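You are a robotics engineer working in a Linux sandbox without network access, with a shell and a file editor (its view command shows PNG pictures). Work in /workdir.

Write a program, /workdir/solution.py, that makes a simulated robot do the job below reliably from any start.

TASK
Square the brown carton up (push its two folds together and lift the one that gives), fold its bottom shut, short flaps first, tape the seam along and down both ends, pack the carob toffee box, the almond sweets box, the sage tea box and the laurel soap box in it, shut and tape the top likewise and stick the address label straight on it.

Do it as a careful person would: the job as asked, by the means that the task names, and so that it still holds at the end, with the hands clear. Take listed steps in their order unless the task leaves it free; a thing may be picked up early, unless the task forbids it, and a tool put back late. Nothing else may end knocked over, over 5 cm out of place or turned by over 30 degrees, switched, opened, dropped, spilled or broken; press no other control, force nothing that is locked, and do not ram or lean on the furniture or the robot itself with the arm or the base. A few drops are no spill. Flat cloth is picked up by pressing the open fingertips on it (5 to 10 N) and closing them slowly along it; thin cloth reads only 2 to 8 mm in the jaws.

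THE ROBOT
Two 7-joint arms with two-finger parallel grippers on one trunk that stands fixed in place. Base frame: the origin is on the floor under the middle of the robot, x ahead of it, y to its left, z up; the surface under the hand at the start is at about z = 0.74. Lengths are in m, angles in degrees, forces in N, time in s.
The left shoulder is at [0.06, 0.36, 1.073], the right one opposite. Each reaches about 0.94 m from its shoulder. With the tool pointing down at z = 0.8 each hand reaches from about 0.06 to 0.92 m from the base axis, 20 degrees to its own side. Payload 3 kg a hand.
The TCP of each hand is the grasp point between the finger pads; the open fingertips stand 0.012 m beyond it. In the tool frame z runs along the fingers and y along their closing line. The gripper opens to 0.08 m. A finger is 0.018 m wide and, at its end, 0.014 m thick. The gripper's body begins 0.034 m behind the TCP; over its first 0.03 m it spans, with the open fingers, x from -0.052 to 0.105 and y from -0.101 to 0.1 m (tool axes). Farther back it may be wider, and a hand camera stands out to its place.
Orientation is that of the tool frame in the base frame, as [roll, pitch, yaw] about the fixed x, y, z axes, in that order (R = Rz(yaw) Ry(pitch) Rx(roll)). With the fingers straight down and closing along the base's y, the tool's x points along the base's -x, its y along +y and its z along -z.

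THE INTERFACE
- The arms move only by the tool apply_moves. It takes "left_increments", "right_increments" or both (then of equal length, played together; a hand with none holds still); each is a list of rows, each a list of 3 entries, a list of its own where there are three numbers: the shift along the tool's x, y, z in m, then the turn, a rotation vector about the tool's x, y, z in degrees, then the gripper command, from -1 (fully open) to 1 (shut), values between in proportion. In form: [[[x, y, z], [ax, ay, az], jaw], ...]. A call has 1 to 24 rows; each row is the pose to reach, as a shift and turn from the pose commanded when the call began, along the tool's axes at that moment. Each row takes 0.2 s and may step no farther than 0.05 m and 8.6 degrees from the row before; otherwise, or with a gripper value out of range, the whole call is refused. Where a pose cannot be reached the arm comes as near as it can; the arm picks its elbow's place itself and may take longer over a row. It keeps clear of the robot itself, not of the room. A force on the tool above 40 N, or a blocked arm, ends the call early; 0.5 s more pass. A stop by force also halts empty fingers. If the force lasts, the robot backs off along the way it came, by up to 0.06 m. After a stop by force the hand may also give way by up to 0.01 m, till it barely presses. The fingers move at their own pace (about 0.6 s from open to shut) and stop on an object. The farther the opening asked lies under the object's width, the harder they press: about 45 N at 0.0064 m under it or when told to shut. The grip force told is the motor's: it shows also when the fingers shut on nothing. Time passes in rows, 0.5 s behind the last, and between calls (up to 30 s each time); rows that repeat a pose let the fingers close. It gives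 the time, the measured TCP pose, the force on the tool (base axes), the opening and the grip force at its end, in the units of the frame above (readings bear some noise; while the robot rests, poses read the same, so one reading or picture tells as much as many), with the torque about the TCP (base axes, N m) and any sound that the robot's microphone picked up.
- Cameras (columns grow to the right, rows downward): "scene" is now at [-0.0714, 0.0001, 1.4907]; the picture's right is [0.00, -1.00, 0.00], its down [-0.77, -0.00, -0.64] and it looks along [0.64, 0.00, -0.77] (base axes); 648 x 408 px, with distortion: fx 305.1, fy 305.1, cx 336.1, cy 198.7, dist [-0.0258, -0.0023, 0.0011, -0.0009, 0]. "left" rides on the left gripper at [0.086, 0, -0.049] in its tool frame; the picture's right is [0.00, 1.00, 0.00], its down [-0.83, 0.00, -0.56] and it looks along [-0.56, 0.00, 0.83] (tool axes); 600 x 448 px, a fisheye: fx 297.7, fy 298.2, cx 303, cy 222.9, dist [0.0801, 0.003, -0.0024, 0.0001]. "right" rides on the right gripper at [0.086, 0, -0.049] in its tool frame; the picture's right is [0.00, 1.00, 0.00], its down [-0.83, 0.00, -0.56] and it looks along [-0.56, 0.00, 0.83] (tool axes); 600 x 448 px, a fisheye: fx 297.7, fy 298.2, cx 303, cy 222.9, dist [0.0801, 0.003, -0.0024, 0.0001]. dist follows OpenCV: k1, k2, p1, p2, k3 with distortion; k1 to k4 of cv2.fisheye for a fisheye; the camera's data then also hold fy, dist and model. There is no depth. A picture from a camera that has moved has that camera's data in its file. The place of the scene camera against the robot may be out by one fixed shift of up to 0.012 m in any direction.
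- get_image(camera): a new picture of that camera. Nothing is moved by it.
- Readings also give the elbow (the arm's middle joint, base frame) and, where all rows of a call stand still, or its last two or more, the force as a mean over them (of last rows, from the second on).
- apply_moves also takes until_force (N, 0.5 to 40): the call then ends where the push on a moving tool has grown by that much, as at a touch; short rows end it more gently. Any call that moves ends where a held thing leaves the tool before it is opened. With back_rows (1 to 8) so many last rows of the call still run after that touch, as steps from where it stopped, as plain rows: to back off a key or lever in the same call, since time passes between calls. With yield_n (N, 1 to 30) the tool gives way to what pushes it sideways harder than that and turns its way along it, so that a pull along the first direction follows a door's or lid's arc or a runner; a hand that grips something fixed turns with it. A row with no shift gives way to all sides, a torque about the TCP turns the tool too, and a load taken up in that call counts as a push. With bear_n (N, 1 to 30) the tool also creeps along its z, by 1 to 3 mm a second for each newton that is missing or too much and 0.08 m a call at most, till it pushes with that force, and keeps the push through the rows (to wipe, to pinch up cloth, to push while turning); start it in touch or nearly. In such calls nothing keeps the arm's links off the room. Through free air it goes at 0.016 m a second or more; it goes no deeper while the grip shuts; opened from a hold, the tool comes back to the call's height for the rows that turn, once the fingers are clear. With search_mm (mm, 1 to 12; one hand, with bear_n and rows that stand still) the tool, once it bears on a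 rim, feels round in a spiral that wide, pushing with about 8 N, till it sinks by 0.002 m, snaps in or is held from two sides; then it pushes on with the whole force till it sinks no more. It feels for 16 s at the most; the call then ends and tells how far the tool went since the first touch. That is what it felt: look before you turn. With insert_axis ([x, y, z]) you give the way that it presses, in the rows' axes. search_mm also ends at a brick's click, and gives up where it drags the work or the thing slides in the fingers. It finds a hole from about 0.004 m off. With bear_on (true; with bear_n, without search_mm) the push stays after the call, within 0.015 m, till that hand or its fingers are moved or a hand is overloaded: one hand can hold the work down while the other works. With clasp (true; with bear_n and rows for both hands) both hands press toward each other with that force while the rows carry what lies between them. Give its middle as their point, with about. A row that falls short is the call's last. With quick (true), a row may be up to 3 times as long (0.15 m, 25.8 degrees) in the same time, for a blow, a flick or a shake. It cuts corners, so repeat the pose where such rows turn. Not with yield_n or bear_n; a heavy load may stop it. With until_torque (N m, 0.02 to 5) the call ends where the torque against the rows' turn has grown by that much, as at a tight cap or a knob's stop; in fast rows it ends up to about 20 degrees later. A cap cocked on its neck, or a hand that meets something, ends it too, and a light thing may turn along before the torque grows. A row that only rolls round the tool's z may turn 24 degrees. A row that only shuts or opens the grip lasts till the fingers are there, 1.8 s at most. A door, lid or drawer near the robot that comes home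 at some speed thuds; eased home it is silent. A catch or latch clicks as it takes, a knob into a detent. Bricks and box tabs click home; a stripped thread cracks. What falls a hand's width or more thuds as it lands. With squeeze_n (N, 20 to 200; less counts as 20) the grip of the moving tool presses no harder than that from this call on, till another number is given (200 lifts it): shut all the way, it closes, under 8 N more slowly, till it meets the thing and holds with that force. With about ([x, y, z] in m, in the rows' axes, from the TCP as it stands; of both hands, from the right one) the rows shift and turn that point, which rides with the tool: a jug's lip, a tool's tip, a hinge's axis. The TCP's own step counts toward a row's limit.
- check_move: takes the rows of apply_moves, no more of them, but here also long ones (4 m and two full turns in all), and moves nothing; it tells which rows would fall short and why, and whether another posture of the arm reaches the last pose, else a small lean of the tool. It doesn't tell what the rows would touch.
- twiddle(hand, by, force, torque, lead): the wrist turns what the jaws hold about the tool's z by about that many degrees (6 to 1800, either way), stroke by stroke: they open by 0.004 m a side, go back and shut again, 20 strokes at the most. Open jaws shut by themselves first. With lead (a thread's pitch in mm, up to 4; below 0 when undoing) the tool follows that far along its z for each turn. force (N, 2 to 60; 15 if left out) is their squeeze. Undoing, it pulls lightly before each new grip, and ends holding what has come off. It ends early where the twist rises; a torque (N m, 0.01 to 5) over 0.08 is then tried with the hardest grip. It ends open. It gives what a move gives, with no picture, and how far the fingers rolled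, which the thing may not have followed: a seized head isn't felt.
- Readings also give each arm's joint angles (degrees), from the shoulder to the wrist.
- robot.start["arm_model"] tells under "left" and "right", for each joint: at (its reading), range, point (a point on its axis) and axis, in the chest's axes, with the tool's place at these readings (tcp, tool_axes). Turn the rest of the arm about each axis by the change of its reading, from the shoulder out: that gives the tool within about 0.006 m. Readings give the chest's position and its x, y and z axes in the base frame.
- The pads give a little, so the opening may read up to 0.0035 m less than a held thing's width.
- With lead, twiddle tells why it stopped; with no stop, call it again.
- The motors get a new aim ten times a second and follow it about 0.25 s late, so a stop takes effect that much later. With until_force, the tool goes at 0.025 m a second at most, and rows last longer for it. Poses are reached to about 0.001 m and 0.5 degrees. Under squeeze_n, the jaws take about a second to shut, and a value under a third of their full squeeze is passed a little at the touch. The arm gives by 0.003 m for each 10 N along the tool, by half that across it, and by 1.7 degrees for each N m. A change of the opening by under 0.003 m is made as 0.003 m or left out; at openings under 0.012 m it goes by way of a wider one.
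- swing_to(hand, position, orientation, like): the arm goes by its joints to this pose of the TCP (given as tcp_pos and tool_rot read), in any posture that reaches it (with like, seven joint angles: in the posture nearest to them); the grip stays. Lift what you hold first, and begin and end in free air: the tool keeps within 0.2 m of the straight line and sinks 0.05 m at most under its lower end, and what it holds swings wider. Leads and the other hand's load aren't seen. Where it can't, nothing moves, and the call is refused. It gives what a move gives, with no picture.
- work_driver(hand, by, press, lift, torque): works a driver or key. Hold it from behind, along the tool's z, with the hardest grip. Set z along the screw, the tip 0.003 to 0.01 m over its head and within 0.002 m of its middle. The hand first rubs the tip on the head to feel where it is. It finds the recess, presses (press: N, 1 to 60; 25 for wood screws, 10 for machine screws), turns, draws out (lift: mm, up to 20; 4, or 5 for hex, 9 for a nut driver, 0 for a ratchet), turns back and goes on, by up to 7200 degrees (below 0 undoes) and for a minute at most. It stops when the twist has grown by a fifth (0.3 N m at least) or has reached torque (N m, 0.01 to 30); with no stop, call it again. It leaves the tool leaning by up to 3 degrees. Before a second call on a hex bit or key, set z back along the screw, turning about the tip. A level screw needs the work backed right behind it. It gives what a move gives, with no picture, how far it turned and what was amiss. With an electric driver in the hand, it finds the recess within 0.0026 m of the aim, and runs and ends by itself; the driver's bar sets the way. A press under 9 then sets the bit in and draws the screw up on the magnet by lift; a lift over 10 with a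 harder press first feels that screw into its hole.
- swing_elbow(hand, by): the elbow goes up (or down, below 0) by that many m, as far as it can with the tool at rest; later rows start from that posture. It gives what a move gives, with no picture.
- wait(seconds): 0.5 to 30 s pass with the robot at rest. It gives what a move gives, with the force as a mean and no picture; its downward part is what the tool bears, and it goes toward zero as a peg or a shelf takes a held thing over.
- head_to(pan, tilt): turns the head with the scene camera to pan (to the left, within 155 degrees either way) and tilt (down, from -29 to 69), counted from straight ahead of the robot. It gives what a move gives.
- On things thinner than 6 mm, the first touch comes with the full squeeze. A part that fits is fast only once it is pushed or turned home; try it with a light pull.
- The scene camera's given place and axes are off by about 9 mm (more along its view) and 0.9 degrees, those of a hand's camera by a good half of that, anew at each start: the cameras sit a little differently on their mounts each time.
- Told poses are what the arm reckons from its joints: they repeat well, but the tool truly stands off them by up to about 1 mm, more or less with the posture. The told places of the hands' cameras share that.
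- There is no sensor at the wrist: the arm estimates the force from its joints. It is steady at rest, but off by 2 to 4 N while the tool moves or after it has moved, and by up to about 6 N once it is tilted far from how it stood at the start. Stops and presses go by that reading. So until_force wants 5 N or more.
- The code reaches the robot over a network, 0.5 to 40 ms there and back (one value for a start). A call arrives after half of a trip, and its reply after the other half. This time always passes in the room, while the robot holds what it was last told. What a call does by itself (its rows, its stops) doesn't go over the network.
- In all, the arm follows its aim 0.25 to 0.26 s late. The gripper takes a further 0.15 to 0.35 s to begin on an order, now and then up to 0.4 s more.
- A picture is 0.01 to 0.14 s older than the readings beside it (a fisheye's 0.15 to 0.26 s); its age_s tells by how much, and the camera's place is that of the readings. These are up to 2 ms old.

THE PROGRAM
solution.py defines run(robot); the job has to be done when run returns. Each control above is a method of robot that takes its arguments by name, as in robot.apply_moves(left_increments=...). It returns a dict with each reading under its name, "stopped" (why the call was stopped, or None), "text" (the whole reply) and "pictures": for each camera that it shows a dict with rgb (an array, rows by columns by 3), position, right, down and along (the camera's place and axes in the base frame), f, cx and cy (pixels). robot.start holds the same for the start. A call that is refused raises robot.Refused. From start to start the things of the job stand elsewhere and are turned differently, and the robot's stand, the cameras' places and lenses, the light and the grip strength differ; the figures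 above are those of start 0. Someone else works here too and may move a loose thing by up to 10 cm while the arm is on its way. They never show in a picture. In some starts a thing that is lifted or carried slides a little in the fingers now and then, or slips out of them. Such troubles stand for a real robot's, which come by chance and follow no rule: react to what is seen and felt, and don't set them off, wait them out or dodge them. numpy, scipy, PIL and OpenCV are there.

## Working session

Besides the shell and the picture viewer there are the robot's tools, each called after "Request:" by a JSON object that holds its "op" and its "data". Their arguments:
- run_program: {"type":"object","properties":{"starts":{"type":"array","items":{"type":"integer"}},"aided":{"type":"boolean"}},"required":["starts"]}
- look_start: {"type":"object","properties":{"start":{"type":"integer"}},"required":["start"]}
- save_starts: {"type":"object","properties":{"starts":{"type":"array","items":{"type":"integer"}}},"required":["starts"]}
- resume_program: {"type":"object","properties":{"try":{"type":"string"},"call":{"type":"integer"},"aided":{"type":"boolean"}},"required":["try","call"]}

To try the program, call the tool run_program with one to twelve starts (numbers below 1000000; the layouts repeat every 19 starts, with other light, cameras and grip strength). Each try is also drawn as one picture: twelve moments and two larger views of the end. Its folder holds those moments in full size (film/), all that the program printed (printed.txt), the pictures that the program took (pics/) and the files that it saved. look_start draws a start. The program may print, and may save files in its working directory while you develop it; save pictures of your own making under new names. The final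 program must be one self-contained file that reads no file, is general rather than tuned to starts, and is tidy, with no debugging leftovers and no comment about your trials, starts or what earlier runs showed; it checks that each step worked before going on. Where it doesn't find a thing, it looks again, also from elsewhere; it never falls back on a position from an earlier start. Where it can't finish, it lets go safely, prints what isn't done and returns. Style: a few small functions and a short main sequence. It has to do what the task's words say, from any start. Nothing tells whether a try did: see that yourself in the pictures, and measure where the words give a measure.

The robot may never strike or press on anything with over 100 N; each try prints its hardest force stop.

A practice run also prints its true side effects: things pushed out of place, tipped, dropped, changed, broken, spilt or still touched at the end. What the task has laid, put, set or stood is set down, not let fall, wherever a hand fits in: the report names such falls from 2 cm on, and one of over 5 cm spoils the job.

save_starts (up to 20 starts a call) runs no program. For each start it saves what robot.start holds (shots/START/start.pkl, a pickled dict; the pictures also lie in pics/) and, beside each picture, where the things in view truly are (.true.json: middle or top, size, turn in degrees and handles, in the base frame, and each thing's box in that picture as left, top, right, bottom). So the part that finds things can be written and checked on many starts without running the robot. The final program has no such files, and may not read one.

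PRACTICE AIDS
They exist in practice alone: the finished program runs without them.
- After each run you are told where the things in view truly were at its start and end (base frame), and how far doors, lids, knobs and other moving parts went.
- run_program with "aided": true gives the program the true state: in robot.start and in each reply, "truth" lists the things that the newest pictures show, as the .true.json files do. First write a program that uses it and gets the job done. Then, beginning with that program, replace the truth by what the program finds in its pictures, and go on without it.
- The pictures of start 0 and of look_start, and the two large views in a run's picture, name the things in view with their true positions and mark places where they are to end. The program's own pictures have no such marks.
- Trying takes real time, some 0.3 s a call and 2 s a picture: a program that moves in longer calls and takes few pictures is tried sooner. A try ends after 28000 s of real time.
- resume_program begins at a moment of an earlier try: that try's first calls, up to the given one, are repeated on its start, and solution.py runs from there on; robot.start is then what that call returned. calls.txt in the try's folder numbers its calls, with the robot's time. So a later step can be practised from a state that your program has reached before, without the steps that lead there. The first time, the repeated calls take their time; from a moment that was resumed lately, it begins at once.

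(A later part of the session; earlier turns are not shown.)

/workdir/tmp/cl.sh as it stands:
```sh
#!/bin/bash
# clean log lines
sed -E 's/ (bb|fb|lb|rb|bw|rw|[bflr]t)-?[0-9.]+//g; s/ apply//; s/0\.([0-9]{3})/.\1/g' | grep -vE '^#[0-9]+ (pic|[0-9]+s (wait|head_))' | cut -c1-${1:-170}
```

```bash
cd /workdir && cat tmp/lib.py | head -80; cat src/devrun.py; tail -5 runs/080_start8/calls.txt; for s in 1 3 6 9 11 12 14 15 16 17 18; do a=$(stat -c %Y runs/080_start$s/state01.pkl); b=$(stat -c %Y runs/080_start$s/state02.pkl);  c=$(stat -c %Y runs/080_start$s/state03.pkl); echo $s $((b-a)) $((c-b)); done
```

```text
import json,glob,pickle,sys,os
exec(open('/workdir/src/motion.py').read()); exec(open('/workdir/src/reach.py').read()); exec(open('/workdir/src/camera.py').read()); exec(open('/workdir/src/arms.py').read())
np.set_printoptions(precision=4,suppress=True,linewidth=180)
def shot(png):
    d=json.load(open(png[:-4]+'.json')); d['rgb']=cv2.imread(png)[:,:,::-1].copy(); return d
def view(png): return View(shot(png),png[:-4].split('_')[-1])
def ortho(v,o,ex,ey,xr,yr,res=.0005,grid=.02):
    xs=np.arange(xr[0],xr[1],res); ys=np.arange(yr[1],yr[0],-res)
    P=np.asarray(o)+xs[None,:,None]*np.asarray(ex)+ys[:,None,None]*np.asarray(ey)
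    im=cv2.remap(v.rgb,v.pixels(P),None,cv2.INTER_LINEAR).astype(np.uint8)[:,:,::-1].copy()
    if grid:
        ov=im.copy()
        for g in np.arange(np.ceil(xr[0]/grid),xr[1]/grid):
            c=int(round((g*grid-xr[0])/res)); cv2.line(ov,(c,0),(c,im.shape[0]),(255,255,0),1); cv2.putText(im,'%d'%round(g*grid*1000),(c+2,10),0,.35,(0,255,255),1);cv2.putText(ov,'%d'%round(g*grid*1000),(c+2,10),0,.35,(0,255,255),1)
        for g in np.arange(np.ceil(yr[0]/grid),yr[1]/grid):
            c=int(round((yr[1]-g*grid)/res)); cv2.line(ov,(0,c),(im.shape[1],c),(255,255,0),1); cv2.putText(im,'%d'%round(g*grid*1000),(2,c-2),0,.35,(0,255,255),1);cv2.putText(ov,'%d'%round(g*grid*1000),(2,c-2),0,.35,(0,255,255),1)
        im=cv2.addWeighted(im,.75,ov,.25,0)
    return im
def lastrun(): return sorted(glob.glob('/workdir/runs/*'))[-1]
def runpics(d=None,pat=''): return [f for f in sorted(glob.glob((d or lastrun())+'/pics/*'+pat+'.png')) if '/000_' not in f]
exec(open('/workdir/src/strokes.py').read())

S0=pickle.load(open('/workdir/shots/2/start.pkl','rb'))
class Dry:
    def __init__(s): s.start=S0
    def wait(s,**k): return dict(S0)
def dry(ql=None,qr=None):
    a=Arms(Dry())
    for h,q in (('left',ql),('right',qr)):
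        if q is not None:
            a.reading[h+'_joint angles']=list(q); p,R=a.links[h].forward(np.array(q,float)[None])[:2]; a.aimed[h]=pose(p[0],R[0])
    return a
def leaflet(x,y,yaw=0): return (pose([x,y,.74],turn(Z,yaw))@pose([.068,0,.133],turn(Y,27)),np.array([.003,.21,.15]))
def from_run(run,n):
    log=pickle.load(open(glob.glob('/workdir/runs/%03d_*'%run)[0]+'/log.pkl','rb')); o=[l for l in log if l[0]<=n and 't' in l[2]][-1][2]
    return dry(o['left_joint angles'],o['right_joint angles'])
def trace(a,h,steps,q=None):
    L=a.links[h]; q=(a.joints(h) if q is None else np.array(q,float))[None]
    p,R=L.forward(q)[:2]; last=pose(p[0],R[0])
    for st in steps:
        if h in st:
            t,m=L.follow(q,[last,st[h]],[]); q=t[:,-1]; last=st[h]; print(h,last[:3,3].round(3),q[0].round(),m.round(2))
exec(open('/workdir/src/sight.py').read()); exec(open('/workdir/src/layout.py').read())
def truth(n):
    T={}
    for c in ('scene','left','right'):
        t=json.load(open(f'/workdir/shots/{n}/pics/000_{c}.true.json')); t=t if isinstance(t,list) else t.get('things',t); T.update({x['name']:x for x in t})
    return T
def err(P,t,off=0,mod=360):
    if P is None: return 'NONE'
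    if t is None: return '?%.2f,%.2f,%d'%(*P[:2,3],bearing(P[:,0]))
    return '%d,%d,%d'%(*np.round((P[:2,3]-t['centre'][:2])*1000),round((bearing(P[:,0])-t['yaw']-off+mod/2)%mod-mod/2))
def parts(L,q,path,blocks=()):
    out=[]; k=0
    for k,(A,B) in enumerate(zip(path,path[1:])):
        d,an=gap(A,B); c=int(np.ceil(max(d/.03,an/6)))
        for i in range(c):
            b=q; q,miss=L.toward(q,blend(A,B,(i+1)/c),3); bl=L.balls(q); arm,hand=bl[:,:13],bl[:,13:]
            out.append((k+1,np.column_stack([(np.minimum(q-L.limits[0],L.limits[1]-q)-1)/15,1-miss/.002,clearance(arm,ROOM+list(blocks))/.04,clearance(hand,list(blocks)+[L.column])/.02,apart(arm[:,:5],hand)/.03,2-np.abs(q-b).max(1)/18]),q))
    return out
NM=['j1','j2','j3','j4','j5','j6','j7','miss','room','hand','self','jump']
def why(L,path,blocks=(),count=400):
    q=L.postures(path[0],count)
    if not len(q): return -9,'none'
    o=parts(L,q,path,blocks); M=np.array([x[1] for x in o]); best=M.min((0,2)).argmax(); m=M[:,best]; t,c=np.unravel_index(m.argmin(),m.shape)
    return max(m.min(),-9),'%s@%d'%(NM[c],o[t][0])
def duo(a,steps,blocks=(),count=300):
    """best joint mark ignoring the approach, with the reason"""
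    res={}
    for h,L in a.links.items():
        path=[[s[h] for s in steps if h in s][0]]
        for s in steps: path.append(s.get(h,path[-1]))
        q=L.postures(path[0],count)
        if not len(q): return -9,h[0]+':none'
        tr,m=L.follow(q,path,list(blocks)); k=np.argsort(-m)[:20]
        if m.max()<0: w=why(L,path,blocks,count); return w[0],h[0]+':'+w[1]
        res[h]=(L.balls(tr[k]),m[k],tr[k],path)
    l,r=res['left'],res['right']; D=apart(l[0][:,None],r[0][None]); B=(D.min(-1)+.01)/.04
    M=np.minimum(np.minimum.outer(l[1],r[1]),B); i,j=np.unravel_index(M.argmax(),M.shape)
    if B[i,j]<=M[i,j]:

# ---------------- dev run ----------------
import base64, traceback
def _mm(v): return '[' + ' '.join('%.0f' % (1000 * x) for x in v) + ']'
def _f(T): return '(%.3f,%.3f,%.0f)' % (*T[:2, 3], bearing(T[:, 0]))
def _wrap(cls, name, after):
    old = getattr(cls, name) if isinstance(cls, type) else cls[name]
    def new(*a, **k):
        t0 = time.process_time(); out = old(*a, **k); after(out, time.process_time() - t0, *a, **k); return out
    setattr(cls, name, new) if isinstance(cls, type) else cls.__setitem__(name, new)
SPY = None; LAST = {}
def _note(out, dt, s, name, T):
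    t = SPY.fresh.get({'label': 'address label', 'tape gun': 'red tape gun'}.get(name, name)); e = ''
    if t and name != 'leaflet': e = 'err%s %.1f' % (_mm(T[:2, 3] - t['centre'][:2]), (bearing(T[:, 0]) - t['yaw'] - 90 * (name == 'label') + 90) % 180 - 90)
    print('  note', name[:6], _f(T), e)
def _true_carton(s):
    t = SPY.truth.get('brown carton')
    if not t: return ''
    c = np.array(t['centre']); loc = (c - s.carton[:3, 3]) @ s.carton[:3, :3]
    if s.shape is not lying: loc[1] -= np.sign(loc[1]) * .077
    return 'err%s yaw%.1f tilt%s' % (_mm(loc[:2]), (t['yaw'] - bearing(s.carton[:, 0]) + 90) % 180 - 90, t['tilt']) + ' ' + ' '.join(''.join(w[0] for w in n.split()[:2]) + '%.0f' % v['now'] for n, v in sorted(SPY.truth.items()) if 'now' in v and (abs(v['now']) > 2.5) and n not in ('back wall', 'right wall'))
def _look(out, dt, s, *o): print('  look', [n for n, v in SHAPES.items() if v is s.shape][0], _f(s.carton), np.round(s.angles).astype(int), 'sh%.2f' % LAST['share'], _true_carton(s), '%.0fs' % dt)
def _fit(out, dt, *a): LAST['share'] = out[1]; LAST.setdefault('all', []).append(round(float(out[1]), 2))
def _ready(out, dt, s, *c, **k): print('  ready', out, '/', len(c), LAST.get('plans', [])[-len(c):][out], '%.0fs' % dt); LAST['plans'] = []
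def _plan(out, dt, s, *a, **k): LAST.setdefault('plans', []).append('%.2f %s' % (out[0], ''.join(h[0] + str(min(int(kind), 2)) for h, kind, q in out[1])))
def _enter(out, dt, s, hand, T, kind, q):
    if kind > 1 or not out:
        last = [o for n, name, o in SPY.log if name == 'swing_to']
        print('  enter', hand, out, 'dq', (last[-1][hand + '_joint angles'] - q).round().astype(int) if out else '', q.round().astype(int))
_wrap(Arms, 'poised', lambda out, *a: out or print('  NOT POISED', LAST.get('plans', [])[-1:]))
_wrap(Scene, 'note', _note); _wrap(Scene, 'look', _look); _wrap(globals(), 'fit_carton', _fit); _wrap(Arms, 'ready', _ready); _wrap(Arms, 'plan', _plan); _wrap(Arms, 'enter', _enter)
_wrap(Arms, 'withdraw', lambda *a: print('  WITHDRAW', LAST.get('plans', [])[-8:], LAST.get('all', [])[-3:]))
_wrap(globals(), 'choose_bench', lambda out, dt, *a: print('  bench', _f(out[0]), 'lean %.0f of %.0f' % (out[1], a[-1]), '%.0fs' % dt))
for _n in ('choose_opening',): _wrap(globals(), _n, lambda out, dt, *a, n=_n: print(' ', n, _f(out), '%.0fs' % dt))
_wrap(globals(), 'choose_route', lambda out, dt, *a: print('  route', *map(_f, out), '%.0fs' % dt))
_wrap(globals(), 'camera_mounts', lambda out, dt, *a: print('  mounts', *[_mm(T[:3, 3]) + str(Rotation.from_matrix(T[:3, :3]).as_rotvec(degrees=True).round(1)) for T in out.values()]))
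def _grip(out, dt, view, T):
    t = SPY.fresh.get('red tape gun'); f = lambda c, h: '%s ry%.0f' % (_mm(c), np.degrees(np.arctan2((c - h)[2], (h - c)[0])))
    print('  grip', None if out is None else f(*placed(np.linalg.inv(out), [[0, 0, 0], [-.093, -.017, 0]])), 'true', t and f(*placed(np.linalg.inv(T), [t['centre'], t['handles'][0]])))
_wrap(globals(), 'find_grip', _grip)
_wrap(Strip, 'push', lambda out, dt, s, n: print('  push %.1f' % out, _mm(placed(np.linalg.inv(s.C), s.roller())), 'C', _mm(s.C[:3, 3])))
_wrap(globals(), 'let_go', lambda *a: print('  LET GO done'))
_init = Failed.__init__
def _failed(s, *a):
    _init(s, *a); print('  FAILED', str(a[0])[:150], *['%s:%d' % (f.name, f.lineno) for f in traceback.extract_stack()[:-1] if f.name not in ('new', 'check') and f.filename.endswith('solution.py')][-5:], LAST.get('plans', [])[-4:], LAST.get('all', [])[-4:]); TROUBLES.append(str(a[0])[:60])
Failed.__init__ = _failed; TROUBLES = []
SHAPES = {'lying': lying, 'bottom': BOTTOM_UP, 'top': TOP_UP, 'end': on_end}
def _state(scene, k):
    a = scene.arms
    d = {n: v for n, v in scene.__dict__.items() if n not in ('arms', 'shape', 'states')}
    return dict(k=k, scene=d, shape=[n for n, v in SHAPES.items() if v is scene.shape], blocks=a.blocks, opening=a.opening, aimed=a.aimed, first={n: SPY.first[n] for n in ('arm_model', 'chest position', 'chest axes')})
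def run(robot):
    global SPY
    SPY = spy = Spy(robot); first = 0; now = robot.wait(seconds=0.5)['t'] if RESUME else 0; state = pickle.loads(base64.b64decode(min(RESUME, key=lambda r: abs(r[0] + 0.6 - now))[1])) if RESUME else None; spy.n += bool(RESUME)
    if state: spy.first = state['first']
    spy.start = spy.first; arms = Arms(spy); scene = Scene(arms); result = 'DONE'
    if state:
        scene.__dict__.update(state['scene']); scene.shape = SHAPES[state['shape'][0]]; arms.blocks, arms.opening, first = state['blocks'], state['opening'], state['k']; scene.states = [(scene.shape, scene.angles)]; scene.hold(scene.held, scene.holder, scene.grip)
    try:
        for k, step in list(enumerate(STEPS))[first:STOP]:
            print('STEP', k, step.__name__, 'call', spy.n, 't', arms.reading['t']); pickle.dump(dict(_state(scene, k), call=spy.n), open('state%02d.pkl' % k, 'wb'))
            result = 'in ' + step.__name__; insist(step, scene); result = 'DONE'
        if STOP: pickle.dump(dict(_state(scene, STOP), call=spy.n), open('state%02d.pkl' % STOP, 'wb'))
        arms.withdraw()
    except Exception as e:
        print(*['%s:%d' % (f.name, f.lineno) for f in traceback.extract_tb(e.__traceback__) if f.name != 'new']); print(LAST.get('plans', [])[-8:], LAST.get('all', [])[-5:]); result += ' ' + repr(e)
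        for c in CAMERAS: spy.get_image(camera=c)
    spy.save(); print('END', spy.n, result); builtins.print(result[:100], TROUBLES)
46 65.8 s apply_moves
47 66.8 s wait
48 66.8 s get_image
49 69.0 s apply_moves
50 70.0 s wait
1 84 367
3 138 298
6 119 242
9 129 375
11 134 331
12 142 166
14 128 280
15 74 238
16 122 235
17 105 284
18 123 370
```

```bash
cd /workdir && grep -hE '^  [a-z_]+ .* [0-9]+s$' runs/080_start*/log.txt | awk '{t=$NF; sub("s","",t); if (t+0>m[$1]) m[$1]=t+0; s[$1]+=t; n[$1]++} END{for (k in m) print k, m[k], s[k]/n[k], n[k]}'; grep -h bench runs/080_start*/log.txt; for s in 3 14; do echo == $s; grep -n -B22 -A22 -m2 'force stop\|the force' runs/080_start$s/log.txt | cut -d- -f2- | tmp/cl.sh 200 | head -70; done
```

```text
bench 26 22.8182 11
ready 8 0.889503 543
choose_opening 13 9.45455 11
route 5 2.91667 12
look 1 0.871148 357
  bench (0.500,-0.240,-154) lean 56 of 56 22s
  bench (0.460,-0.200,-143) lean 56 of 56 22s
  bench (0.460,-0.200,-137) lean 78 of 78 26s
  bench (0.360,-0.100,-121) lean 56 of 56 22s
  bench (0.460,-0.280,-143) lean 56 of 56 20s
  bench (0.440,-0.160,-137) lean 56 of 56 20s
  bench (0.440,-0.280,-137) lean 70 of 70 24s
  bench (0.460,-0.200,-137) lean 78 of 78 26s
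  bench (0.440,-0.220,-137) lean 67 of 67 25s
  bench (0.500,-0.240,-154) lean 56 of 56 21s
  bench (0.460,-0.100,-143) lean 56 of 56 23s
== 3
  WITHDRAW ['3.32 l2r0', '-2.64 l2r0', '-114.98 l1r0', '-8.17 r2l0', '-7.63 r2l0'] [0.0, 0.93, 0.96]
#71 144s L[.281 -.033 .862] F[-2.3 -1.2 -0.9] w80 lw2.0
  ready 0 / 2 3.60 l0r0 0s
  note carob  (.281,-.033,175) err[-1 -0] -0.0
#74 146s L[.282 -.034 .863] F[-1.3 -1.6 -1.6] w80 lw2.0
#75 147s L[.281 -.034 .824] F[-1.2 0.3 -1.5] w80 lw2.0
#76 149s L[.281 -.033 .773] F[-0.6 1.1 -0.8] w80 lw2.0
#77 151s L[.281 -.034 .773] F[-0.5 1.0 -0.9] w49 lw2.0
#78 152s L[.281 -.033 .813] F[-1.9 0.1 -2.6] w49 lw2.0
#79 154s L[.281 -.034 .970] F[0.0 0.7 -3.3] w49 lw2.0
#80 158s L[.481 .339 .972] F[-0.9 -1.8 -0.8] w41 heard: thud stopped in row 11 (left hand): the held thing left the tool; the commanded pose is now the measured one
  FAILED a move was stopped (stopped in row 11 (left hand): the held thing left the tool; the commanded pose is now the measured one) put_on_table:1389 ready:348 <genexpr>:348 enter:370 play:305 ['3.6
a move was stopped (stopped in row 11 (left hand): the held thing left the tool; the commanded pose is now the measured one)
#81 159s L[.481 .339 .972] F[-0.9 -1.8 -0.5] w0
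#82 160s R[.519 -.400 1.137] F[-0.2 -0.6 -0.8] w78
#84 162s L[.480 .340 .970] F[-1.0 -1.0 0.3] w0
  ready 1 / 2 3.64 l0r0 0s
#86 165s L[.480 .340 .811] F[-0.5 -0.2 0.2] w0
0.1 0.7 1.1] w0 stopped in row 10 (left hand): the force on the tool changed by as much as was asked; the commanded pose now lies on the row's lin
#88 169s L[.479 .340 .785] F[-0.7 -1.2 0.1] w78
#89 171s L[.479 .339 .834] F[0.1 -0.5 -0.8] w78
#90 172s L[.479 .339 .900] F[-0.7 0.4 0.8] w78
  note carob  (.492,.381,178) err[-1 -1] -0.4
#93 176s L[.519 .399 1.137] F[-2.0 -1.0 -0.6] w78
#94 177s R[.519 -.400 1.137] F[0.4 0.1 0.1] w78
  WITHDRAW [] [0.0, 0.93, 0.96]
  LET GO done
#95 181s L[.492 .381 .863] F[-1.5 0.2 -2.3] w78
  ready 0 / 1 3.64 l0r0 0s
  note carob  (.492,.381,177) err[-1 -1] -0.6
#98 183s L[.491 .382 .863] F[-1.7 -0.2 -1.3] w78
#99 184s L[.491 .382 .823] F[0.3 0.5 -1.9] w78
#100 186s L[.492 .382 .773] F[-0.8 -0.2 -0.5] w78
#101 188s L[.492 .382 .773] F[-0.4 0.7 -1.4] w49
#102 189s L[.491 .382 .813] F[-0.8 0.2 -3.2] w49
#103 192s L[.491 .381 .970] F[-0.5 -0.9 -2.1] w49
#104 193s L[.480 .340 .969] F[-2.5 -0.9 -1.9] w49
-
#170 303s L[.352 -.034 .795] F[0.0 0.6 -0.2] w40 R[.439 -.426 .795] F[0.8 -0.3 -0.5] w40 lw2.0
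#171 304s L[.352 -.034 .756] F[-1.7 -0.7 -1.8] w40 R[.439 -.426 .755] F[-0.8 0.1 0.2] w40 lw2.0
#172 310s L[.353 -.047 .755] F[-1.9 3.0 -1.4] w40 R[.429 -.382 .836] F[1.2 -6.2 -0.3] w40 lw35.2
#173 315s L[.354 -.046 .758] F[0.3 1.8 -1.2] w40 R[.415 -.317 .889] F[-0.3 -1.6 -0.9] w40 lw69.7
#174 319s L[.354 -.046 .757] F[0.6 1.0 -1.5] w40 R[.431 -.390 .855] F[-0.1 -0.3 -0.4] w40 lw23.2
#175 320s R[.433 -.402 .958] F[-1.1 -0.5 -0.6] w40 lw23.2
  look lying (.376,-.153,-78) [25] sh0.99 err[2 3] yaw-0.0 tilt0 lw23 1s
#180 328s R[.425 -.383 .901] F[0.2 -1.3 -0.6] w40 lw23.2
#181 332s L[.349 -.031 .857] F[-0.2 0.5 -3.0] w40 lw23.2
  ready 0 / 1 3.49 r0l1 1s
  look lying (.377,-.155,-79) [24] sh0.98 err[1 2] yaw0.5 tilt0 lw23 0s
#186 335s L[.351 -.032 .856] F[-0.8 -1.2 -1.4] w40 R[.424 -.386 .897] F[-0.5 -2.2 -1.4] w40 lw23.2
#187 341s L[.353 -.038 .758] F[-4.3 13.1 4.0] w40 R[.414 -.333 .863] F[0.7 -19.4 11.9] w43 lw43.6
#188 346s L[.347 -.003 .756] F[0.5 -0.2 -1.7] w40 R[.391 -.220 .909] F[-7.8 -2.4 34.1] w38 lw95.1
3.6 5.6 2.9] w40 lw83.7 stopped in row 2 (right hand): the force on the tool passed its limit at 43 N (the readings are from after the stop); the commande
  FAILED a move was stopped (stopped in row 2 (right hand): the force on the tool passed its limit at 43 N (the readings are from after the stop); the commande run:1845 insist:1409 square_up:1555 work
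a move was stopped (stopped in row 2 (right hand): the force on the tool passed its limit at 43 N (the readings are from after the stop); the commanded pose is now the measured one)
#190 350s L[.344 .011 .865] F[0.3 -0.3 -1.9] w40 lw36.6
#191 352s R[.393 -.227 1.018] F[1.2 -0.7 -1.6] w41 lw36.6
#193 359s L[.519 .399 1.139] F[-0.4 0.2 -3.0] w40 lw36.6
#194 361s R[.520 -.401 1.137] F[-1.4 -0.9 -2.9] w41
  WITHDRAW ['3.54 l0r0'] [0.99, 0.99, 0.98]
  LET GO done
#195 369s L[.351 -.033 .858] F[-0.8 0.2 -1.6] w40 lw36.6
#196 371s R[.423 -.386 .898] F[0.6 -1.9 -0.9] w41 lw36.6
  ready 0 / 1 3.13 l1r0 1s
  look lying (.366,-.077,-79) [37] sh0.99 err[1 2] yaw-0.0 tilt0 lw37 1s
  NOT POISED []
#201 379s L[.520 .400 1.137] F[-1.3 -0.2 -0.9] w40
#202 382s R[.520 -.401 1.137] F[0.0 -1.0 -1.9] w41
  WITHDRAW ['-1.23 l2r0'] [0.99, 0.2, 0.99]
#203 385s L[.471 .340 1.157] F[-0.1 -0.6 -1.5] w40
== 14
#159 297s R[.390 -.471 .928] F[-0.3 2.1 2.5] w40 lw23.6
  enter right True dq [-3  3  1  0  3 -2 -3] [ 45 -64 -51 140 -30  88  16]
#160 302s L[.400 -.129 .857] F[-0.3 0.5 -0.7] w40 lw23.6
  ready 0 / 1 3.23 r2l1 1s
  look lying (.399,-.250,-92) [26] sh0.95 err[-2 1] yaw0.8 tilt0 lw24 1s
  NOT POISED []
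#165 305s R[.391 -.484 .900] F[0.4 0.6 1.5] w40 lw23.6
#166 306s L[.403 -.125 .856] F[-1.0 0.6 -0.4] w40 lw23.6
  ready 0 / 1 3.47 r0l0 2s
  look lying (.399,-.250,-92) [25] sh0.97 err[-2 1] yaw0.8 tilt0 lw24 1s
#171 308s L[.401 -.125 .857] F[-0.2 0.2 0.2] w40 R[.392 -.484 .901] F[-1.7 0.3 2.3] w40 lw23.6
#172 314s L[.403 -.131 .759] F[-2.2 12.4 6.4] w40 R[.394 -.428 .867] F[-5.1 -14.7 15.4] w41 lw45.8
#173 318s L[.403 -.094 .757] F[-0.4 -0.1 -0.8] w40 R[.398 -.315 .909] F[-7.1 2.8 36.2] w39 lw95.0
#174 320s L[.404 -.029 .956] F[-0.1 0.3 -1.7] w40 lw95.0
.307 .910] F[0.4 -1.7 7.4] w40 lw92.9 stopped in row 3 (right hand): the force on the tool passed its limit at 40 N (the readings are from after the stop); the commande
247:  FAILED a move was stopped (stopped in row 3 (right hand): the force on the tool passed its limit at 40 N (the readings are from after the stop); the commande run:1845 insist:1409 square_up:1555 
a move was stopped (stopped in row 3 (right hand): the force on the tool passed its limit at 40 N (the readings are from after the stop); the commanded pose is now the measured one)
#176 324s L[.405 -.030 1.066] F[-0.3 -0.8 0.1] w40 lw92.8
#177 327s R[.398 -.315 1.018] F[-1.8 0.5 0.9] w40 lw40.3
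#179 331s L[.520 .400 1.137] F[-0.3 -0.1 -0.5] w40 lw40.3
#180 333s R[.520 -.401 1.137] F[-2.1 1.9 2.6] w40
  WITHDRAW ['3.49 r0l0'] [0.56, 0.95, 0.97]
  LET GO done
#181 338s R[.391 -.484 .901] F[-1.4 1.3 2.5] w40
#182 342s L[.402 -.125 .857] F[-2.1 1.1 0.1] w40 lw40.3
  ready 0 / 1 3.12 r0l0 1s
  look lying (.406,-.165,-93) [41] sh0.99 err[-2 -0] yaw-0.3 tilt0 lw40 1s
  NOT POISED []
#187 350s L[.521 .399 1.139] F[-2.1 1.0 0.3] w40
#188 352s R[.520 -.400 1.136] F[-0.5 0.4 0.4] w40
  WITHDRAW ['-0.41 l2r0'] [0.84, 0.99, 0.99]
#189 355s L[.471 .339 1.158] F[-1.3 0.7 0.4] w40
#190 356s R[.469 -.340 1.156] F[-1.4 0.0 1.4] w40 lw40.3
```

```bash
cd /workdir && cat src/scene.py src/motion.py
```

```text
HOME = both(lambda hand: way(hand, FAST, pose([0.48, -SIDE[hand] * 0.46, 1.16], aim(-Z, -X))))
AHEAD = (-5, 52)
SPREAD = [0.03, 0.03, 8, 10, 15, 15, 15, 15]


def alike(T, other):
    """Of a level pose and the same turned half round, the one that is more like another."""
    return T if T[:3, 0] @ other[:3, 0] > 0 else T @ level(0, 0, 0, 180)


class Scene:
    """What the cameras have shown of the table and the things on it."""

    def __init__(self, arms):
        self.arms, self.places, self.homes, self.gaze = arms, {}, {}, None
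        self.mounts = {camera: np.eye(4) for camera in CAMERAS}
        self.table = self.bench = self.lean = self.needed = self.carton = self.states = self.shape = self.angles = None
        self.held = self.holder = self.grip = None

    def view(self, camera, gaze=AHEAD):
        robot = self.arms.robot
        if camera == "scene" and gaze != self.gaze:
            robot.head_to(pan=gaze[0], tilt=gaze[1])
            robot.wait(seconds=0.5)
            self.gaze = gaze
        return View(robot.get_image(camera=camera)["pictures"][camera], camera, self.mounts[camera])

    def views_around(self):
        """Views of the table, each from somewhere else."""
        yield self.view("scene")
        self.arms.ready(HOME)
        for gaze in (AHEAD, (20, 50), (-30, 50), (-5, 65)):
            yield self.view("scene", gaze)
        for hand, x, y in (("left", 0.42, 0.15), ("left", 0.62, 0.2), ("right", 0.45, -0.2), ("right", 0.45, -0.5)):
            steps = way(hand, FAST, pose([x, y, 1.1], aim(-Z, -X)))
            if self.arms.plan(steps)[0] > 0:
                self.arms.ready(steps)
                yield self.view(hand)

    def seek(self, name, finder, *views):
        for view in chain(views, self.views_around()):
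            found = finder(view)
            if found is not None:
                return found
        raise Failed(f"the {name} is nowhere to be seen")

    def note(self, name, T):
        self.places[name] = alike(T, self.places.get(name, T)) if name in BOXES else T
        self.arms.blocks[name] = blocks_of(name, T)

    def find(self, name, *views):
        self.note(name, self.seek(name, FINDERS[name], *views))

    def survey(self):
        self.arms.ready(HOME)
        view = self.view("scene")
        self.table = self.seek("table", find_table, view)
        leaflet = find_leaflet(view, self.table)
        if leaflet is not None:
            self.note("leaflet", leaflet)
        for name in FINDERS:
            self.find(name, view)
        self.expect(self.seek("carton", lambda view: find_flat([view]), view), (lying, [2]))

    def calibrate(self):
        """Each hand looks at the boxes from four sides."""
        middle, views = np.mean([self.places[name][:3, 3] for name in BOXES], 0), [self.view("scene")]
        for hand in HANDS:
            inward = bearing(self.arms.links[hand].points[1] - middle)
            for roll, height in ((45, 1.06), (-15, 0.94), (-75, 1.06), (-135, 0.94), (-45, 1.0)):
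                steps = way(hand, FAST, pose([*middle[:2], height], aim(-Z, turn(Z, inward - SIDE[hand] * roll)[:, 0])))
                if self.arms.plan(steps)[0] > 0:
                    self.arms.ready(steps)
                    views.append(self.view(hand))
            self.arms.ready(HOME)
        self.mounts = camera_mounts(views, self.places)

    def expect(self, F, *states):
        """Takes note of where the carton is and of the states (shape and angles) that it may be in, the likeliest first."""
        self.carton, self.states, (self.shape, self.angles) = at_level(F, TABLE), states, states[0]
        self.arms.blocks["carton"] = [block_around(F, shape(*F[:2, 3], bearing(F[:, 0]), *angles)) for shape, angles in states]

    def best_fit(self, views, places):
        fits = [(shape, *fit_carton(views, shape, np.r_[place, angles], SPREAD[:3 + len(angles)]), 0.04 * (k > 0))
                for place in places for k, (shape, angles) in enumerate(self.states)]
        return max(fits, key=lambda found: found[2] - found[3])[:3]

    def carton_view(self, camera):
        """A view without the bits of outline that belong to other things or to the table's edge."""
        view = self.view(camera)
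        others = np.array([placed(place, (2 * CORNERS - 1) * half) for place, half in blocks_without(self.arms, "carton")])
        on_table = np.array([inside(self.table, point) > 0.02 for point in view.at_height(view.card, TABLE)], bool)
        view.card = view.card[on_table & (silhouette_misses(others, view.pose, view.card) > 4)]
        return view

    def look(self):
        """Measures the carton with all cameras; it, or a box, may have been moved."""
        place = np.r_[self.carton[:2, 3], bearing(self.carton[:, 0])]
        for _ in range(2):
            views = [self.carton_view(camera) for camera in CAMERAS if (camera, self.held) != ("right", "tape gun")]
            for name in set(BOXES) & set(self.arms.blocks):
                B = find_box(views[-1], name)
                if B is not None and not close(B, self.places[name], 0.025, 360):
                    self.note(name, B)
            shape, values, share = self.best_fit(views, [place])
            if share < 0.6:
                middle = np.median(views[-1].at_height(views[-1].card, TABLE + 0.06), 0)[:2] if len(views[-1].card) else place[:2]
                places = [place + [x, y, 0] for x in (-0.07, 0, 0.07) for y in (-0.07, 0, 0.07)] + [[*middle, place[2] + yaw] for yaw in range(-75, 90, 25)]
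                rough = self.best_fit(views[-1:], places)[1]
                shape, values, share = self.best_fit(views, [rough[:3]])
            if share >= 0.6:
                return self.expect(level(*values[:2], TABLE, values[2]), (shape, values[3:]))
            self.arms.withdraw()
        raise Failed("the carton does not look as it should")

    def hold(self, name=None, hand=None, grip=None):
        """Takes note of what a hand holds and of its pose on that, or of the hands' being empty."""
        self.held, self.holder, self.grip = name, hand, grip
        self.arms.blocks.pop(name, None)
        self.arms.links["right"].load, self.arms.top_pace = (gun_balls(grip), EASY) if name == "tape gun" else (HAND_BALLS, FAST)

    def look_at_grip(self):
        if self.held == "tape gun":
            grip = find_grip(self.view("right"), self.arms.at("right"))
            check(grip is not None and close(grip, GRIP, 0.01, 10), "the tape gun has slid in the hand")
            self.hold("tape gun", "right", grip)
        elif self.held == "address label":
            grip = find_label_grip(self.view("right"), self.arms.at("left"), self.grip)
            if grip is not None:
                self.grip = grip
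            elif find_label(self.view("scene")) is not None:
                self.hold()
                raise Failed("the label has stayed on its feeder")

    def approach(self, courses, touched, look):
        """Takes the hands to the start of a course and looks from there; tells which course it is."""
        for _ in range(4):
            chosen = self.arms.ready(*courses(), touched=touched)
            look(starts(courses()[chosen]))
            if self.arms.poised(courses()[chosen], touched):
                return chosen
        raise Failed(f"the hands do not get to the {touched[0]}")

    def at_carton(self, courses):
        chosen = self.approach(courses, ["carton"], lambda hands: (self.look_at_grip(), self.look()))
        return courses()[chosen]

    def at_thing(self, name, courses):
        return self.approach(courses, [name, "carton"], lambda hands: self.find(name, *map(self.view, hands)))
from functools import partial, reduce
from itertools import chain, groupby

import cv2
import numpy as np
from scipy.spatial.transform import Rotation

HANDS = ("left", "right")
SIDE = {"left": -1, "right": 1}
X, Y, Z = np.eye(3)
TABLE = 0.74
TIP, FINGER = 0.012, 0.009
LONG, WIDE, HIGH, FLAP, CARD = 0.102, 0.077, 0.091, 0.075, 0.004


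class Failed(Exception):
    """A step of the job did not work."""


class GivenUp(Exception):
    """A step of the job did not work however often it was tried."""


def check(worked, trouble):
    if not worked:
        raise Failed(trouble)


def other_hand(hand):
    return HANDS[hand == "left"]


def unit(v):
    v = np.asarray(v, float)
    return v / np.linalg.norm(v)


def turn(axis, degrees):
    return Rotation.from_rotvec(unit(axis) * np.radians(degrees)).as_matrix()


def pose(position, rotation=None):
    T = np.eye(4)
    T[:3, 3] = position
    if rotation is not None:
        T[:3, :3] = rotation
    return T


def level(x, y, z, yaw):
    return pose([x, y, z], turn(Z, yaw))


def bearing(v):
    return np.degrees(np.arctan2(v[1], v[0]))


def aim(fingers, camera):
    """Tool rotation with the fingers along one direction and the camera toward another."""
    z = unit(fingers)
    x = unit(np.asarray(camera, float) - z * np.dot(camera, z))
    return np.column_stack([x, np.cross(z, x), z])


def shifted(T, shift):
    return pose(T[:3, 3] + shift, T[:3, :3])


def at_level(T, z):
    return shifted(T, (z - T[2, 3]) * Z)


def turned(T, point, axis, degrees):
    R = turn(axis, degrees)
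    return pose(point + R @ (T[:3, 3] - point), R @ T[:3, :3])


def tool_at(point, R, offset=(0, 0, TIP)):
    """Pose that brings a point of the tool (the fingertips, if not given) to a place."""
    return pose(np.asarray(point, float) - R @ np.asarray(offset, float), R)


def gap(A, B):
    """Distance in m and angle in degrees between two poses."""
    angle = Rotation.from_matrix(A[:3, :3].T @ B[:3, :3]).magnitude()
    return np.linalg.norm(A[:3, 3] - B[:3, 3]), np.degrees(angle)


def close(A, B, distance, angle):
    return all(np.less(gap(A, B), (distance, angle)))


def blend(A, B, share):
    spin = Rotation.from_matrix(A[:3, :3].T @ B[:3, :3]).as_rotvec()
    return pose(A[:3, 3] + share * (B[:3, 3] - A[:3, 3]),
                A[:3, :3] @ Rotation.from_rotvec(spin * share).as_matrix())


def leg(A, B, count):
    return [blend(A, B, (k + 1) / count) for k in range(count)]


def placed(T, points):
    return np.asarray(points, float) @ T[:3, :3].T + T[:3, 3]
```

```bash
cd /workdir && cat src/strokes.py
```

```text
FAST, BRISK, EASY, SLOW, CREEP = 0.04, 0.025, 0.015, 0.008, 0.004


def way(hand, pace, *poses, jaw=None):
    """Steps of one hand; the pace is in m a row."""
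    return [{hand: T, "pace": pace, "jaws": {} if jaw is None else {hand: jaw}} for T in poses]


def both(stroke, *given):
    """Steps of a stroke that the two hands make together."""
    return joined(*(stroke(hand, *given) for hand in HANDS))


def joined(one, other):
    return [{**a, **b, "jaws": {**a["jaws"], **b["jaws"]}} for a, b in zip(one, other)]


def leaning(C, point, out, tilt, edge=0):
    """Fingertips at a point of a frame, the wrist leaning toward the camera's side."""
    R = aim(-Z * np.cos(np.radians(tilt)) - out * np.sin(np.radians(tilt)), out)
    return C @ tool_at(point, R, (edge, 0, TIP))


def hovering(T, high):
    return shifted(T, high * Z)


def grasping(hand, T, jaw):
    return way(hand, FAST, hovering(T, 0.09), jaw=jaw) + way(hand, EASY, hovering(T, 0.05)) + way(hand, 0.007, T) + way(hand, 0.007, T, jaw=0)


def box_grips(B):
    return [B @ pose(0.001 * Z, aim(-Z, sign * X)) for sign in (1, -1)]


def nudging(hand, B, shift, yaw):
    """Fingertips press on a box and slide it."""
    held = tool_at(B[:3, 3] - 0.002 * Z, aim(-Z, turn(Z, yaw)[:, 0]))
    return (way(hand, FAST, hovering(held, 0.09), jaw=0.012) + way(hand, SLOW, hovering(held, 0.007)) + way(hand, 0.0007, held)
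            + way(hand, SLOW, shifted(held, shift)) + way(hand, EASY, shifted(held, shift + 0.09 * Z)))


def lifting(hand, T, height):
    return way(hand, 0.01, hovering(T, 0.04)) + way(hand, BRISK, hovering(T, height - T[2, 3]))


def lowering(hand, T, height):
    return way(hand, BRISK, hovering(T, height - T[2, 3]), hovering(T, 0.04)) + way(hand, CREEP, T)


def releasing(hand, T, jaw, height):
    return way(hand, EASY, T, jaw=jaw) + way(hand, 0.012, hovering(T, 0.05)) + way(hand, BRISK, hovering(T, height - T[2, 3]))


def dragging(hand, F, G, askew=0):
    """Fingertips press on the flat carton and take it from one pose to another."""
    middle = placed(F, 0.075 * X)
    across = level(*middle, askew - 90 - bearing((np.linalg.inv(F) @ G)[:, 0]) / 2)
    held = leaning(across, [SIDE[hand] * 0.08, 0, 0.007], SIDE[hand] * X, 5)
    track = [T @ np.linalg.inv(F) @ held for T in leg(F, G, 4)]
    return (way(hand, FAST, hovering(held, 0.16), jaw=0.03) + way(hand, EASY, hovering(held, 0.03)) + way(hand, CREEP, held)
            + way(hand, 0.012, *track) + way(hand, EASY, hovering(track[-1], 0.03)) + way(hand, FAST, hovering(track[-1], 0.16)))


def backing(F, tilt, back=0.0, height=0.0):
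    """The left fingers stand behind the fold that stays on the table."""
    return leaning(F, [-0.102 - back, 0, height + 0.0023 + 0.018 * np.sin(np.radians(tilt))], -X, tilt, -FINGER)


def free_fold(angle, push, height):
    return np.array([0.102 + 0.15 * np.cos(np.radians(angle)) - push, 0, height + 0.15 * np.sin(np.radians(angle))])


def opening(F):
    """The hands push the two folds together, and the right one takes its fold up."""
    def step(pace, angle, push, tilt, back=0.0, height=0.0):
        right = leaning(F, free_fold(angle, push, height - 0.003), -X, np.interp(angle, [10, 40], [7, 0]), FINGER)
        return joined(way("left", pace, backing(F, tilt, back, height), jaw=0.04), way("right", pace, right, jaw=0.04))
    rise = [(2, 0, 5), (2, 0.016, 5), (5, 0.021, 5), (8, 0.021, 5), (12, 0.018, 5), (17, 0.013, 5), (25, 0.009, 5), (35, 0.006, 8),
            (50, 0.004, 20), (65, 0.002, 23), (78, 0.002, 23), (60, -0.008, 23), (45, -0.02, 23)]
    return (step(FAST, 2, -0.015, 5, 0.015, 0.12) + step(BRISK, 2, -0.015, 5, 0.015, 0.04) + step(SLOW, 2, -0.015, 5, 0.015)
            + sum((step(0.006, *given) for given in rise), []) + way("right", BRISK, leaning(F, free_fold(45, -0.04, 0.1), -X, 0)))


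def straddling(F, angle, push, press, tilt=15, width=0.04):
    """The right fingers astride the free fold: the outer one pushes it, the inner one holds it down."""
    t, k = np.radians([angle, tilt])
    edge = 0.002 * np.sin(t) if angle < 90 else 0.004 / np.tan(t / 2) - 0.002
    across = width / np.cos(k) if angle < 90 - tilt else width * np.sin(t + k) / np.sin(t)
    R = aim([-np.sin(k), 0, -np.cos(k)], -Y)
    return F @ tool_at(free_fold(angle, push + across - edge, 0.008 - press), R, (0, width / 2, TIP))


def overbending(F, angle):
    """Bends the carton's creases well past square, so that it rests about square."""
    first = straddling(F, angle, -0.015, -0.002)
    arc = [(angle, 0.002, 0, 0), (65, 0.004, 0, 0), (78, 0.003, 0.001, 0), (85, 0.003, 0.003, 0.004), (92, 0.003, 0.004, 0.016), (98, 0.002, 0.0055, 0.04)]
    arc = arc[:1] + [given for given in arc[1:] if given[0] > angle]
    last = straddling(F, 79, 0, 0.001)
    return (joined(way("left", FAST, backing(F, 23, 0.01, 0.1), jaw=0.04), way("right", FAST, hovering(first, 0.08), jaw=0.04))
            + joined(way("left", SLOW, backing(F, 23, 0.01), *(backing(F, 23, given[3]) for given in arc)),
                     way("right", SLOW, first, *(straddling(F, *given[:3]) for given in arc)))
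            + way("left", FAST, backing(F, 0, 0.11, 0.2)) + way("right", SLOW, *(straddling(F, a, 0, 0.004) for a in (110, 122, 132)))
            + way("right", 0.007, *(straddling(F, a, 0, 0.003) for a in (120, 105, 90)), last, last @ pose(-0.02 * Z)) + way("right", FAST, last @ pose(-0.12 * Z)))


def rolling_over(hand, A, B, half, lean, tilt=35):
    """The hands clasp two walls and roll the carton a quarter turn about the line between them, which goes from one pose to another."""
    def clasp(F, lean, spare, lift):
        T = leaning(np.eye(4), [SIDE[hand] * (half + spare), 0, 0], SIDE[hand] * X, tilt, -FINGER)
        return shifted(F, lift * Z) @ turned(T, np.zeros(3), X, lean)
    top = max(A[2, 3], B[2, 3]) + 0.045
    arc = [clasp(F, lean - 15 * k, -0.003, top - F[2, 3]) for k, F in enumerate([A] + leg(A, B, 6))]
    end = lean - 90
    return (way(hand, FAST, clasp(A, 0.7 * lean, 0.055, 0.17), clasp(A, lean, 0.045, 0.03), jaw=0.042) + way(hand, 0.01, clasp(A, lean, 0.025, 0))
            + way(hand, CREEP, clasp(A, lean, -0.003, 0)) + way(hand, EASY, *arc, clasp(B, end, -0.003, 0.015))
            + way(hand, CREEP, clasp(B, end, -0.003, 0)) + way(hand, 0.006, clasp(B, end, 0.02, 0.003)) + way(hand, FAST, clasp(B, 0.7 * end, 0.055, 0.17)))


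def tipping(hand, A, edge, lever, lean):
    """The knobs on the backs of the hands clasp the long walls at a pose, turn the carton in the air and roll it down over its lowest edge."""
    def clasp(F, lean, spare=-0.002, lift=0):
        R = turn(Y, lean) @ turn(X, -15 * g) @ aim(-Z, g * Y)
        return hovering(F, lift) @ tool_at([0, g * (0.079 + spare), 0], R, (-0.052, 0, -0.045))

    g, top = SIDE[hand], TABLE + np.linalg.norm(lever) + 0.012
    arc = [edge @ pose(turn(Y, -a) @ lever) for a in (70, 80, 90)]
    flight = [at_level(F, top) for F in [A] + leg(A, arc[0], 5)]
    poses = [clasp(F, lean - a) for F, a in zip(flight + arc, (0, 14, 28, 42, 56, 70, 70, 60, 48))]
    return (way(hand, FAST, clasp(at_level(A, 1.05), lean / 2, 0.04), clasp(A, lean, 0.03, 0.03), jaw=0.012) + way(hand, 0.01, clasp(A, lean, 0.02))
            + way(hand, CREEP, clasp(A, lean)) + way(hand, 0.012, *poses[:6]) + way(hand, 0.006, *poses[6:], clasp(arc[2], lean - 48, 0.02, 0.005))
            + way(hand, FAST, clasp(at_level(arc[2], 1.05), lean - 48, 0.04)))


def on_long_flap(hand, C, angle, inside, radius=0.056):
    """Fingertips on the inner or outer face of the hand's long flap, which stands at an angle from upright."""
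    g, a, face = SIDE[hand], np.radians(angle), -0.002 if inside else 0.002
    point = [0, g * (WIDE - radius * np.sin(a) + face * np.cos(a)), radius * np.cos(a) + face * np.sin(a)]
    tilt = np.interp(angle, [-40, 40, 70], [10, 25, 40]) if hand == "right" else 10
    return leaning(C, point, g * Y, tilt, FINGER if inside or angle > 90 - tilt else -FINGER)


def splaying(hand, C):
    """Bends the long flaps outward, out of the way."""
    arc = [on_long_flap(hand, C, a, True) for a in (18, 0, -25, -50, -75, -100)]
    return way(hand, FAST, hovering(arc[0], 0.07), jaw=0.012) + way(hand, EASY, *arc, hovering(arc[-1], 0.13))


def creasing(hand, C, jaw=0.07):
    """One finger starts a short flap off; the other stands against the flap's side edge, so that the tube cannot fold up."""
    g = SIDE[hand]
    R = turn(Z, 13) @ aim(-Z, g * X)
    tips = [(-0.02, 0.01, 0.12), (-0.02, 0.01, 0.051), (-0.004, 0.01, 0.051), (0, 0, 0.051), (0.01, 0, 0.051), (0.03, 0, 0.044), (0.045, 0, 0.026),
            (0.05, 0, 0.016), (0.04, 0.004, 0.05), (0.02, 0.006, 0.12)]
    poses = [C @ tool_at([g * (LONG - u), g * (0.004 + spare), h], R, (-FINGER, jaw / 2, TIP)) for u, spare, h in tips]
    return way(hand, FAST, poses[0], jaw=jaw) + way(hand, 0.012, *poses[1:])


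def short_folding(hand, C, dip):
    g = SIDE[hand]
    tips = [(-0.02, 0.12, -8), (-0.02, 0.051, -8), (0.01, 0.051, 0), (0.03, 0.044, 2), (0.044, 0.026, 4), (0.052, 0.002, 5),
            (0.052, -dip, 5), (0.048, 0.1, 3)]
    poses = [leaning(C, [g * (LONG - u), 0, h], g * X, tilt, -FINGER) for u, h, tilt in tips]
    return way(hand, FAST, poses[0], jaw=0.03) + way(hand, EASY, *poses[1:6]) + way(hand, 0.005, poses[6]) + way(hand, EASY, poses[7])


def long_folding(C, last=96):
    """The right hand brings its long flap over the short ones that the left holds down; then the left folds its own."""
    def sweep(hand):
        edge = [(WIDE + FLAP * np.sin(a), FLAP * np.cos(a) - 0.019) for a in np.radians([75, 60, 45, 30, 15])]
        rise = [leaning(C, [0, SIDE[hand] * n, h], SIDE[hand] * Y, 10, -FINGER) for n, h in edge]
        fold = [on_long_flap(hand, C, a, False, r) for a, r in ((10, 0.056), (40, 0.055), (70, 0.048), (last, 0.042))]
        return [hovering(rise[0], 0.11)] + rise + fold + [shifted(fold[-1], 0.11 * Z + 0.05 * SIDE[hand] * C[:3, 1])]
    right, left = sweep("right"), sweep("left")
    hold = [leaning(C, [0, n, h], -Y, 0) for n, h in ((-0.045, 0.12), (-0.045, 0.05), (-0.045, -0.004), (-0.057, 0.05))]
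    return (way("right", FAST, right[0], jaw=0.012) + way("left", FAST, hold[0], jaw=0.08) + way("left", EASY, *hold[1:3]) + way("right", EASY, *right[1:9])
            + way("left", EASY, hold[3], left[0]) + way("right", EASY, right[9]) + way("left", EASY, *left[1:10], jaw=0.012)
            + joined(way("left", EASY, left[10]), way("right", EASY, right[10])))


ROLLER = np.array([0.142, -0.049, 0])
GRIP = pose([-0.024, -0.017, 0.004], aim(turn(Y, -6) @ -Z, -X))


def taking_gun(G):
    """The right hand looks at the tape gun from above, then takes its handle with a fingertip up against the roll, which braces the grip."""
    above, behind, braced = (G @ pose(shift) @ GRIP for shift in ([0.06, 0, 0.17], -0.011 * X, 0.004 * X))
    return (way("right", FAST, above, jaw=0.06) + grasping("right", behind, 0.06)[:3] + way("right", 0.002, braced, jaw=0.03)
            + way("right", CREEP, braced, jaw=0) + lifting("right", braced, 0.97))


def gunning(C, grip, pace, *places):
    """Steps with the gun's roller at places (along the seam, above it, forward lean of the handle)."""
    spins = [turn(Y, lean) @ np.column_stack([-Z, -X, Y]) for _, _, lean in places]
    return way("right", pace, *(C @ pose([s, 0, h] - R @ ROLLER, R) @ grip for (s, h, _), R in zip(places, spins)))


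def taping(C, lean, grip=GRIP):
    """The stages of laying a strip up one end, along the seam and down the other end, while the left hand holds the carton."""
    def left(pace, s, *places):
        return way("left", pace, *(leaning(C, [s, n, h], turn(Z, 30) @ -X, 18, FINGER) for n, h in places), jaw=0.07)

    roll = partial(gunning, C, grip)
    return dict(
        near=left(EASY, 0.065, (0, 0.12), (0, 0.02)) + left(0.005, 0.065, (0, -0.006)) + roll(EASY, (-0.145, 0.1, 0), (-0.145, -0.01, 0), (-0.14, -0.044, 0)),
        before=roll(CREEP, (-0.13, -0.044, 0)),
        up=roll(0.003, (-0.11, -0.024, 0)),
        rim=roll(0.006, (-0.11, -0.008, 0)),
        onto=roll(0.006, (-0.11, 0.019, 0), (-0.103, 0.022, 0), (-0.092, 0.021, 0)),
        start=roll(0.006, (-0.07, 0.0105, 0)),
        along=left(BRISK, 0.065, (0, 0.02), (-0.2, 0.05)) + roll(0.01, (0.085, 0.0105, 10)),
        over=left(FAST, -0.065, (-0.2, 0.06), (-0.05, 0.05)) + left(EASY, -0.065, (0, 0.03), (0, 0.01)) + left(CREEP, -0.065, (0, -0.005))
        + roll(0.006, (0.1, 0.01, 30), (0.112, 0.015, 48), (0.122, 0.003, lean), (0.123, -0.012, lean)) + roll(CREEP, (0.121, -0.012, lean)),
        down=roll(0.003, (0.108, -0.037, lean)),
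        cut=roll(CREEP, (0.11, -0.047, 56), (0.111, -0.047, 47), (0.113, -0.047, 40)),
        away=roll(EASY, (0.14, -0.045, 38), (0.15, 0.1, 20)) + left(EASY, -0.065, (0, 0.12)))


def gun_balls(grip=GRIP):
    middles = [(-0.135, -0.017), (-0.09, -0.017), (0.01, 0.009), (0.064, 0.009), (0.037, 0.036), (0.037, -0.018), (0.095, -0.02), (0.128, -0.036)]
    balls = np.array([[x, y, 0, 0.031 if x > 0 else 0.022] for x, y in middles])
    balls[:, :3] = placed(np.linalg.inv(grip), balls[:, :3])
    return np.vstack([HAND_BALLS, balls])


def carrying(hand, C, goal, square=90):
    """The hands pinch the short flaps, pull the tube square and slide it to a goal."""
    def pinch(share, height=0.053):
        along = SIDE[hand] * turn(Z, square + share * (91 - square)) @ X
        return leaning(blend(C, goal, share), SIDE[hand] * LONG * X + 0.05 * along + height * Z, along, 10)

    track = [pinch(share) for share in np.linspace(0, 1, 2 + int(gap(C, goal)[1] / 6))]
    return (way(hand, FAST, pinch(0, 0.13), jaw=0.04) + way(hand, EASY, track[0]) + way(hand, EASY, track[0], jaw=0)
            + way(hand, 0.011, *track[1:]) + way(hand, EASY, track[-1], jaw=0.03) + way(hand, FAST, pinch(1, 0.13)))


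LABEL_GRIPS = [level(0, 0, 0, roll) for roll in (0, 180)]


def slanted(F, grip, *places):
    """Poses of a hand that points down at half a right angle along a frame's x, its jaws one above the other."""
    return [F @ pose([s, 0, h], aim(X - Z, Y)) @ grip for s, h in places]


def peeling(L, grip):
    """The left hand takes the label by the end that juts out from the feeder and draws it off."""
    poses = slanted(L, grip, (-0.11, 0.1), (-0.08, 0.03), (-0.049, 0.0145), (-0.085, 0.06), (-0.105, 0.15))
    return (way("left", FAST, poses[0], jaw=0.05) + way("left", EASY, poses[1]) + way("left", 0.006, poses[2])
            + way("left", CREEP, *poses[2:4], jaw=0) + way("left", SLOW, poses[4]))


def sticking(F, grip):
    """The left hand trails the label onto a frame; the right presses its far end down, then the rest of it."""
    def tips(s, h):
        return leaning(F, [s, 0, h], turn(Z, 35) @ X, 15, FINGER)

    def dab(s):
        return way("right", EASY, tips(s, 0.02), jaw=0.03) + way("right", CREEP, tips(s, -0.0025)) + way("right", EASY, tips(s, 0.02))

    poses = slanted(F, grip, (-0.016, 0.125), (-0.016, 0.098), (-0.034, 0.069), (-0.046, 0.045), (-0.049, 0.03), (-0.078, 0.027), (-0.088, 0.06))
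    return (way("left", EASY, poses[0]) + way("right", FAST, tips(0.1, 0.13), jaw=0.08) + way("left", SLOW, *poses[1:5]) + dab(0.04)[:2]
            + way("left", CREEP, *poses[4:6], jaw=0.014) + way("left", BRISK, poses[6], shifted(poses[6], 0.17 * Y + 0.12 * Z))
            + dab(0.04)[2:] + dab(0) + dab(-0.04) + way("right", BRISK, tips(0.04, 0.13), jaw=0.08))


def label_spots(C):
    return [at_level(C, TOP_RIM) @ pose([0, n, 0.002]) for n in (0.036, -0.036)]
```

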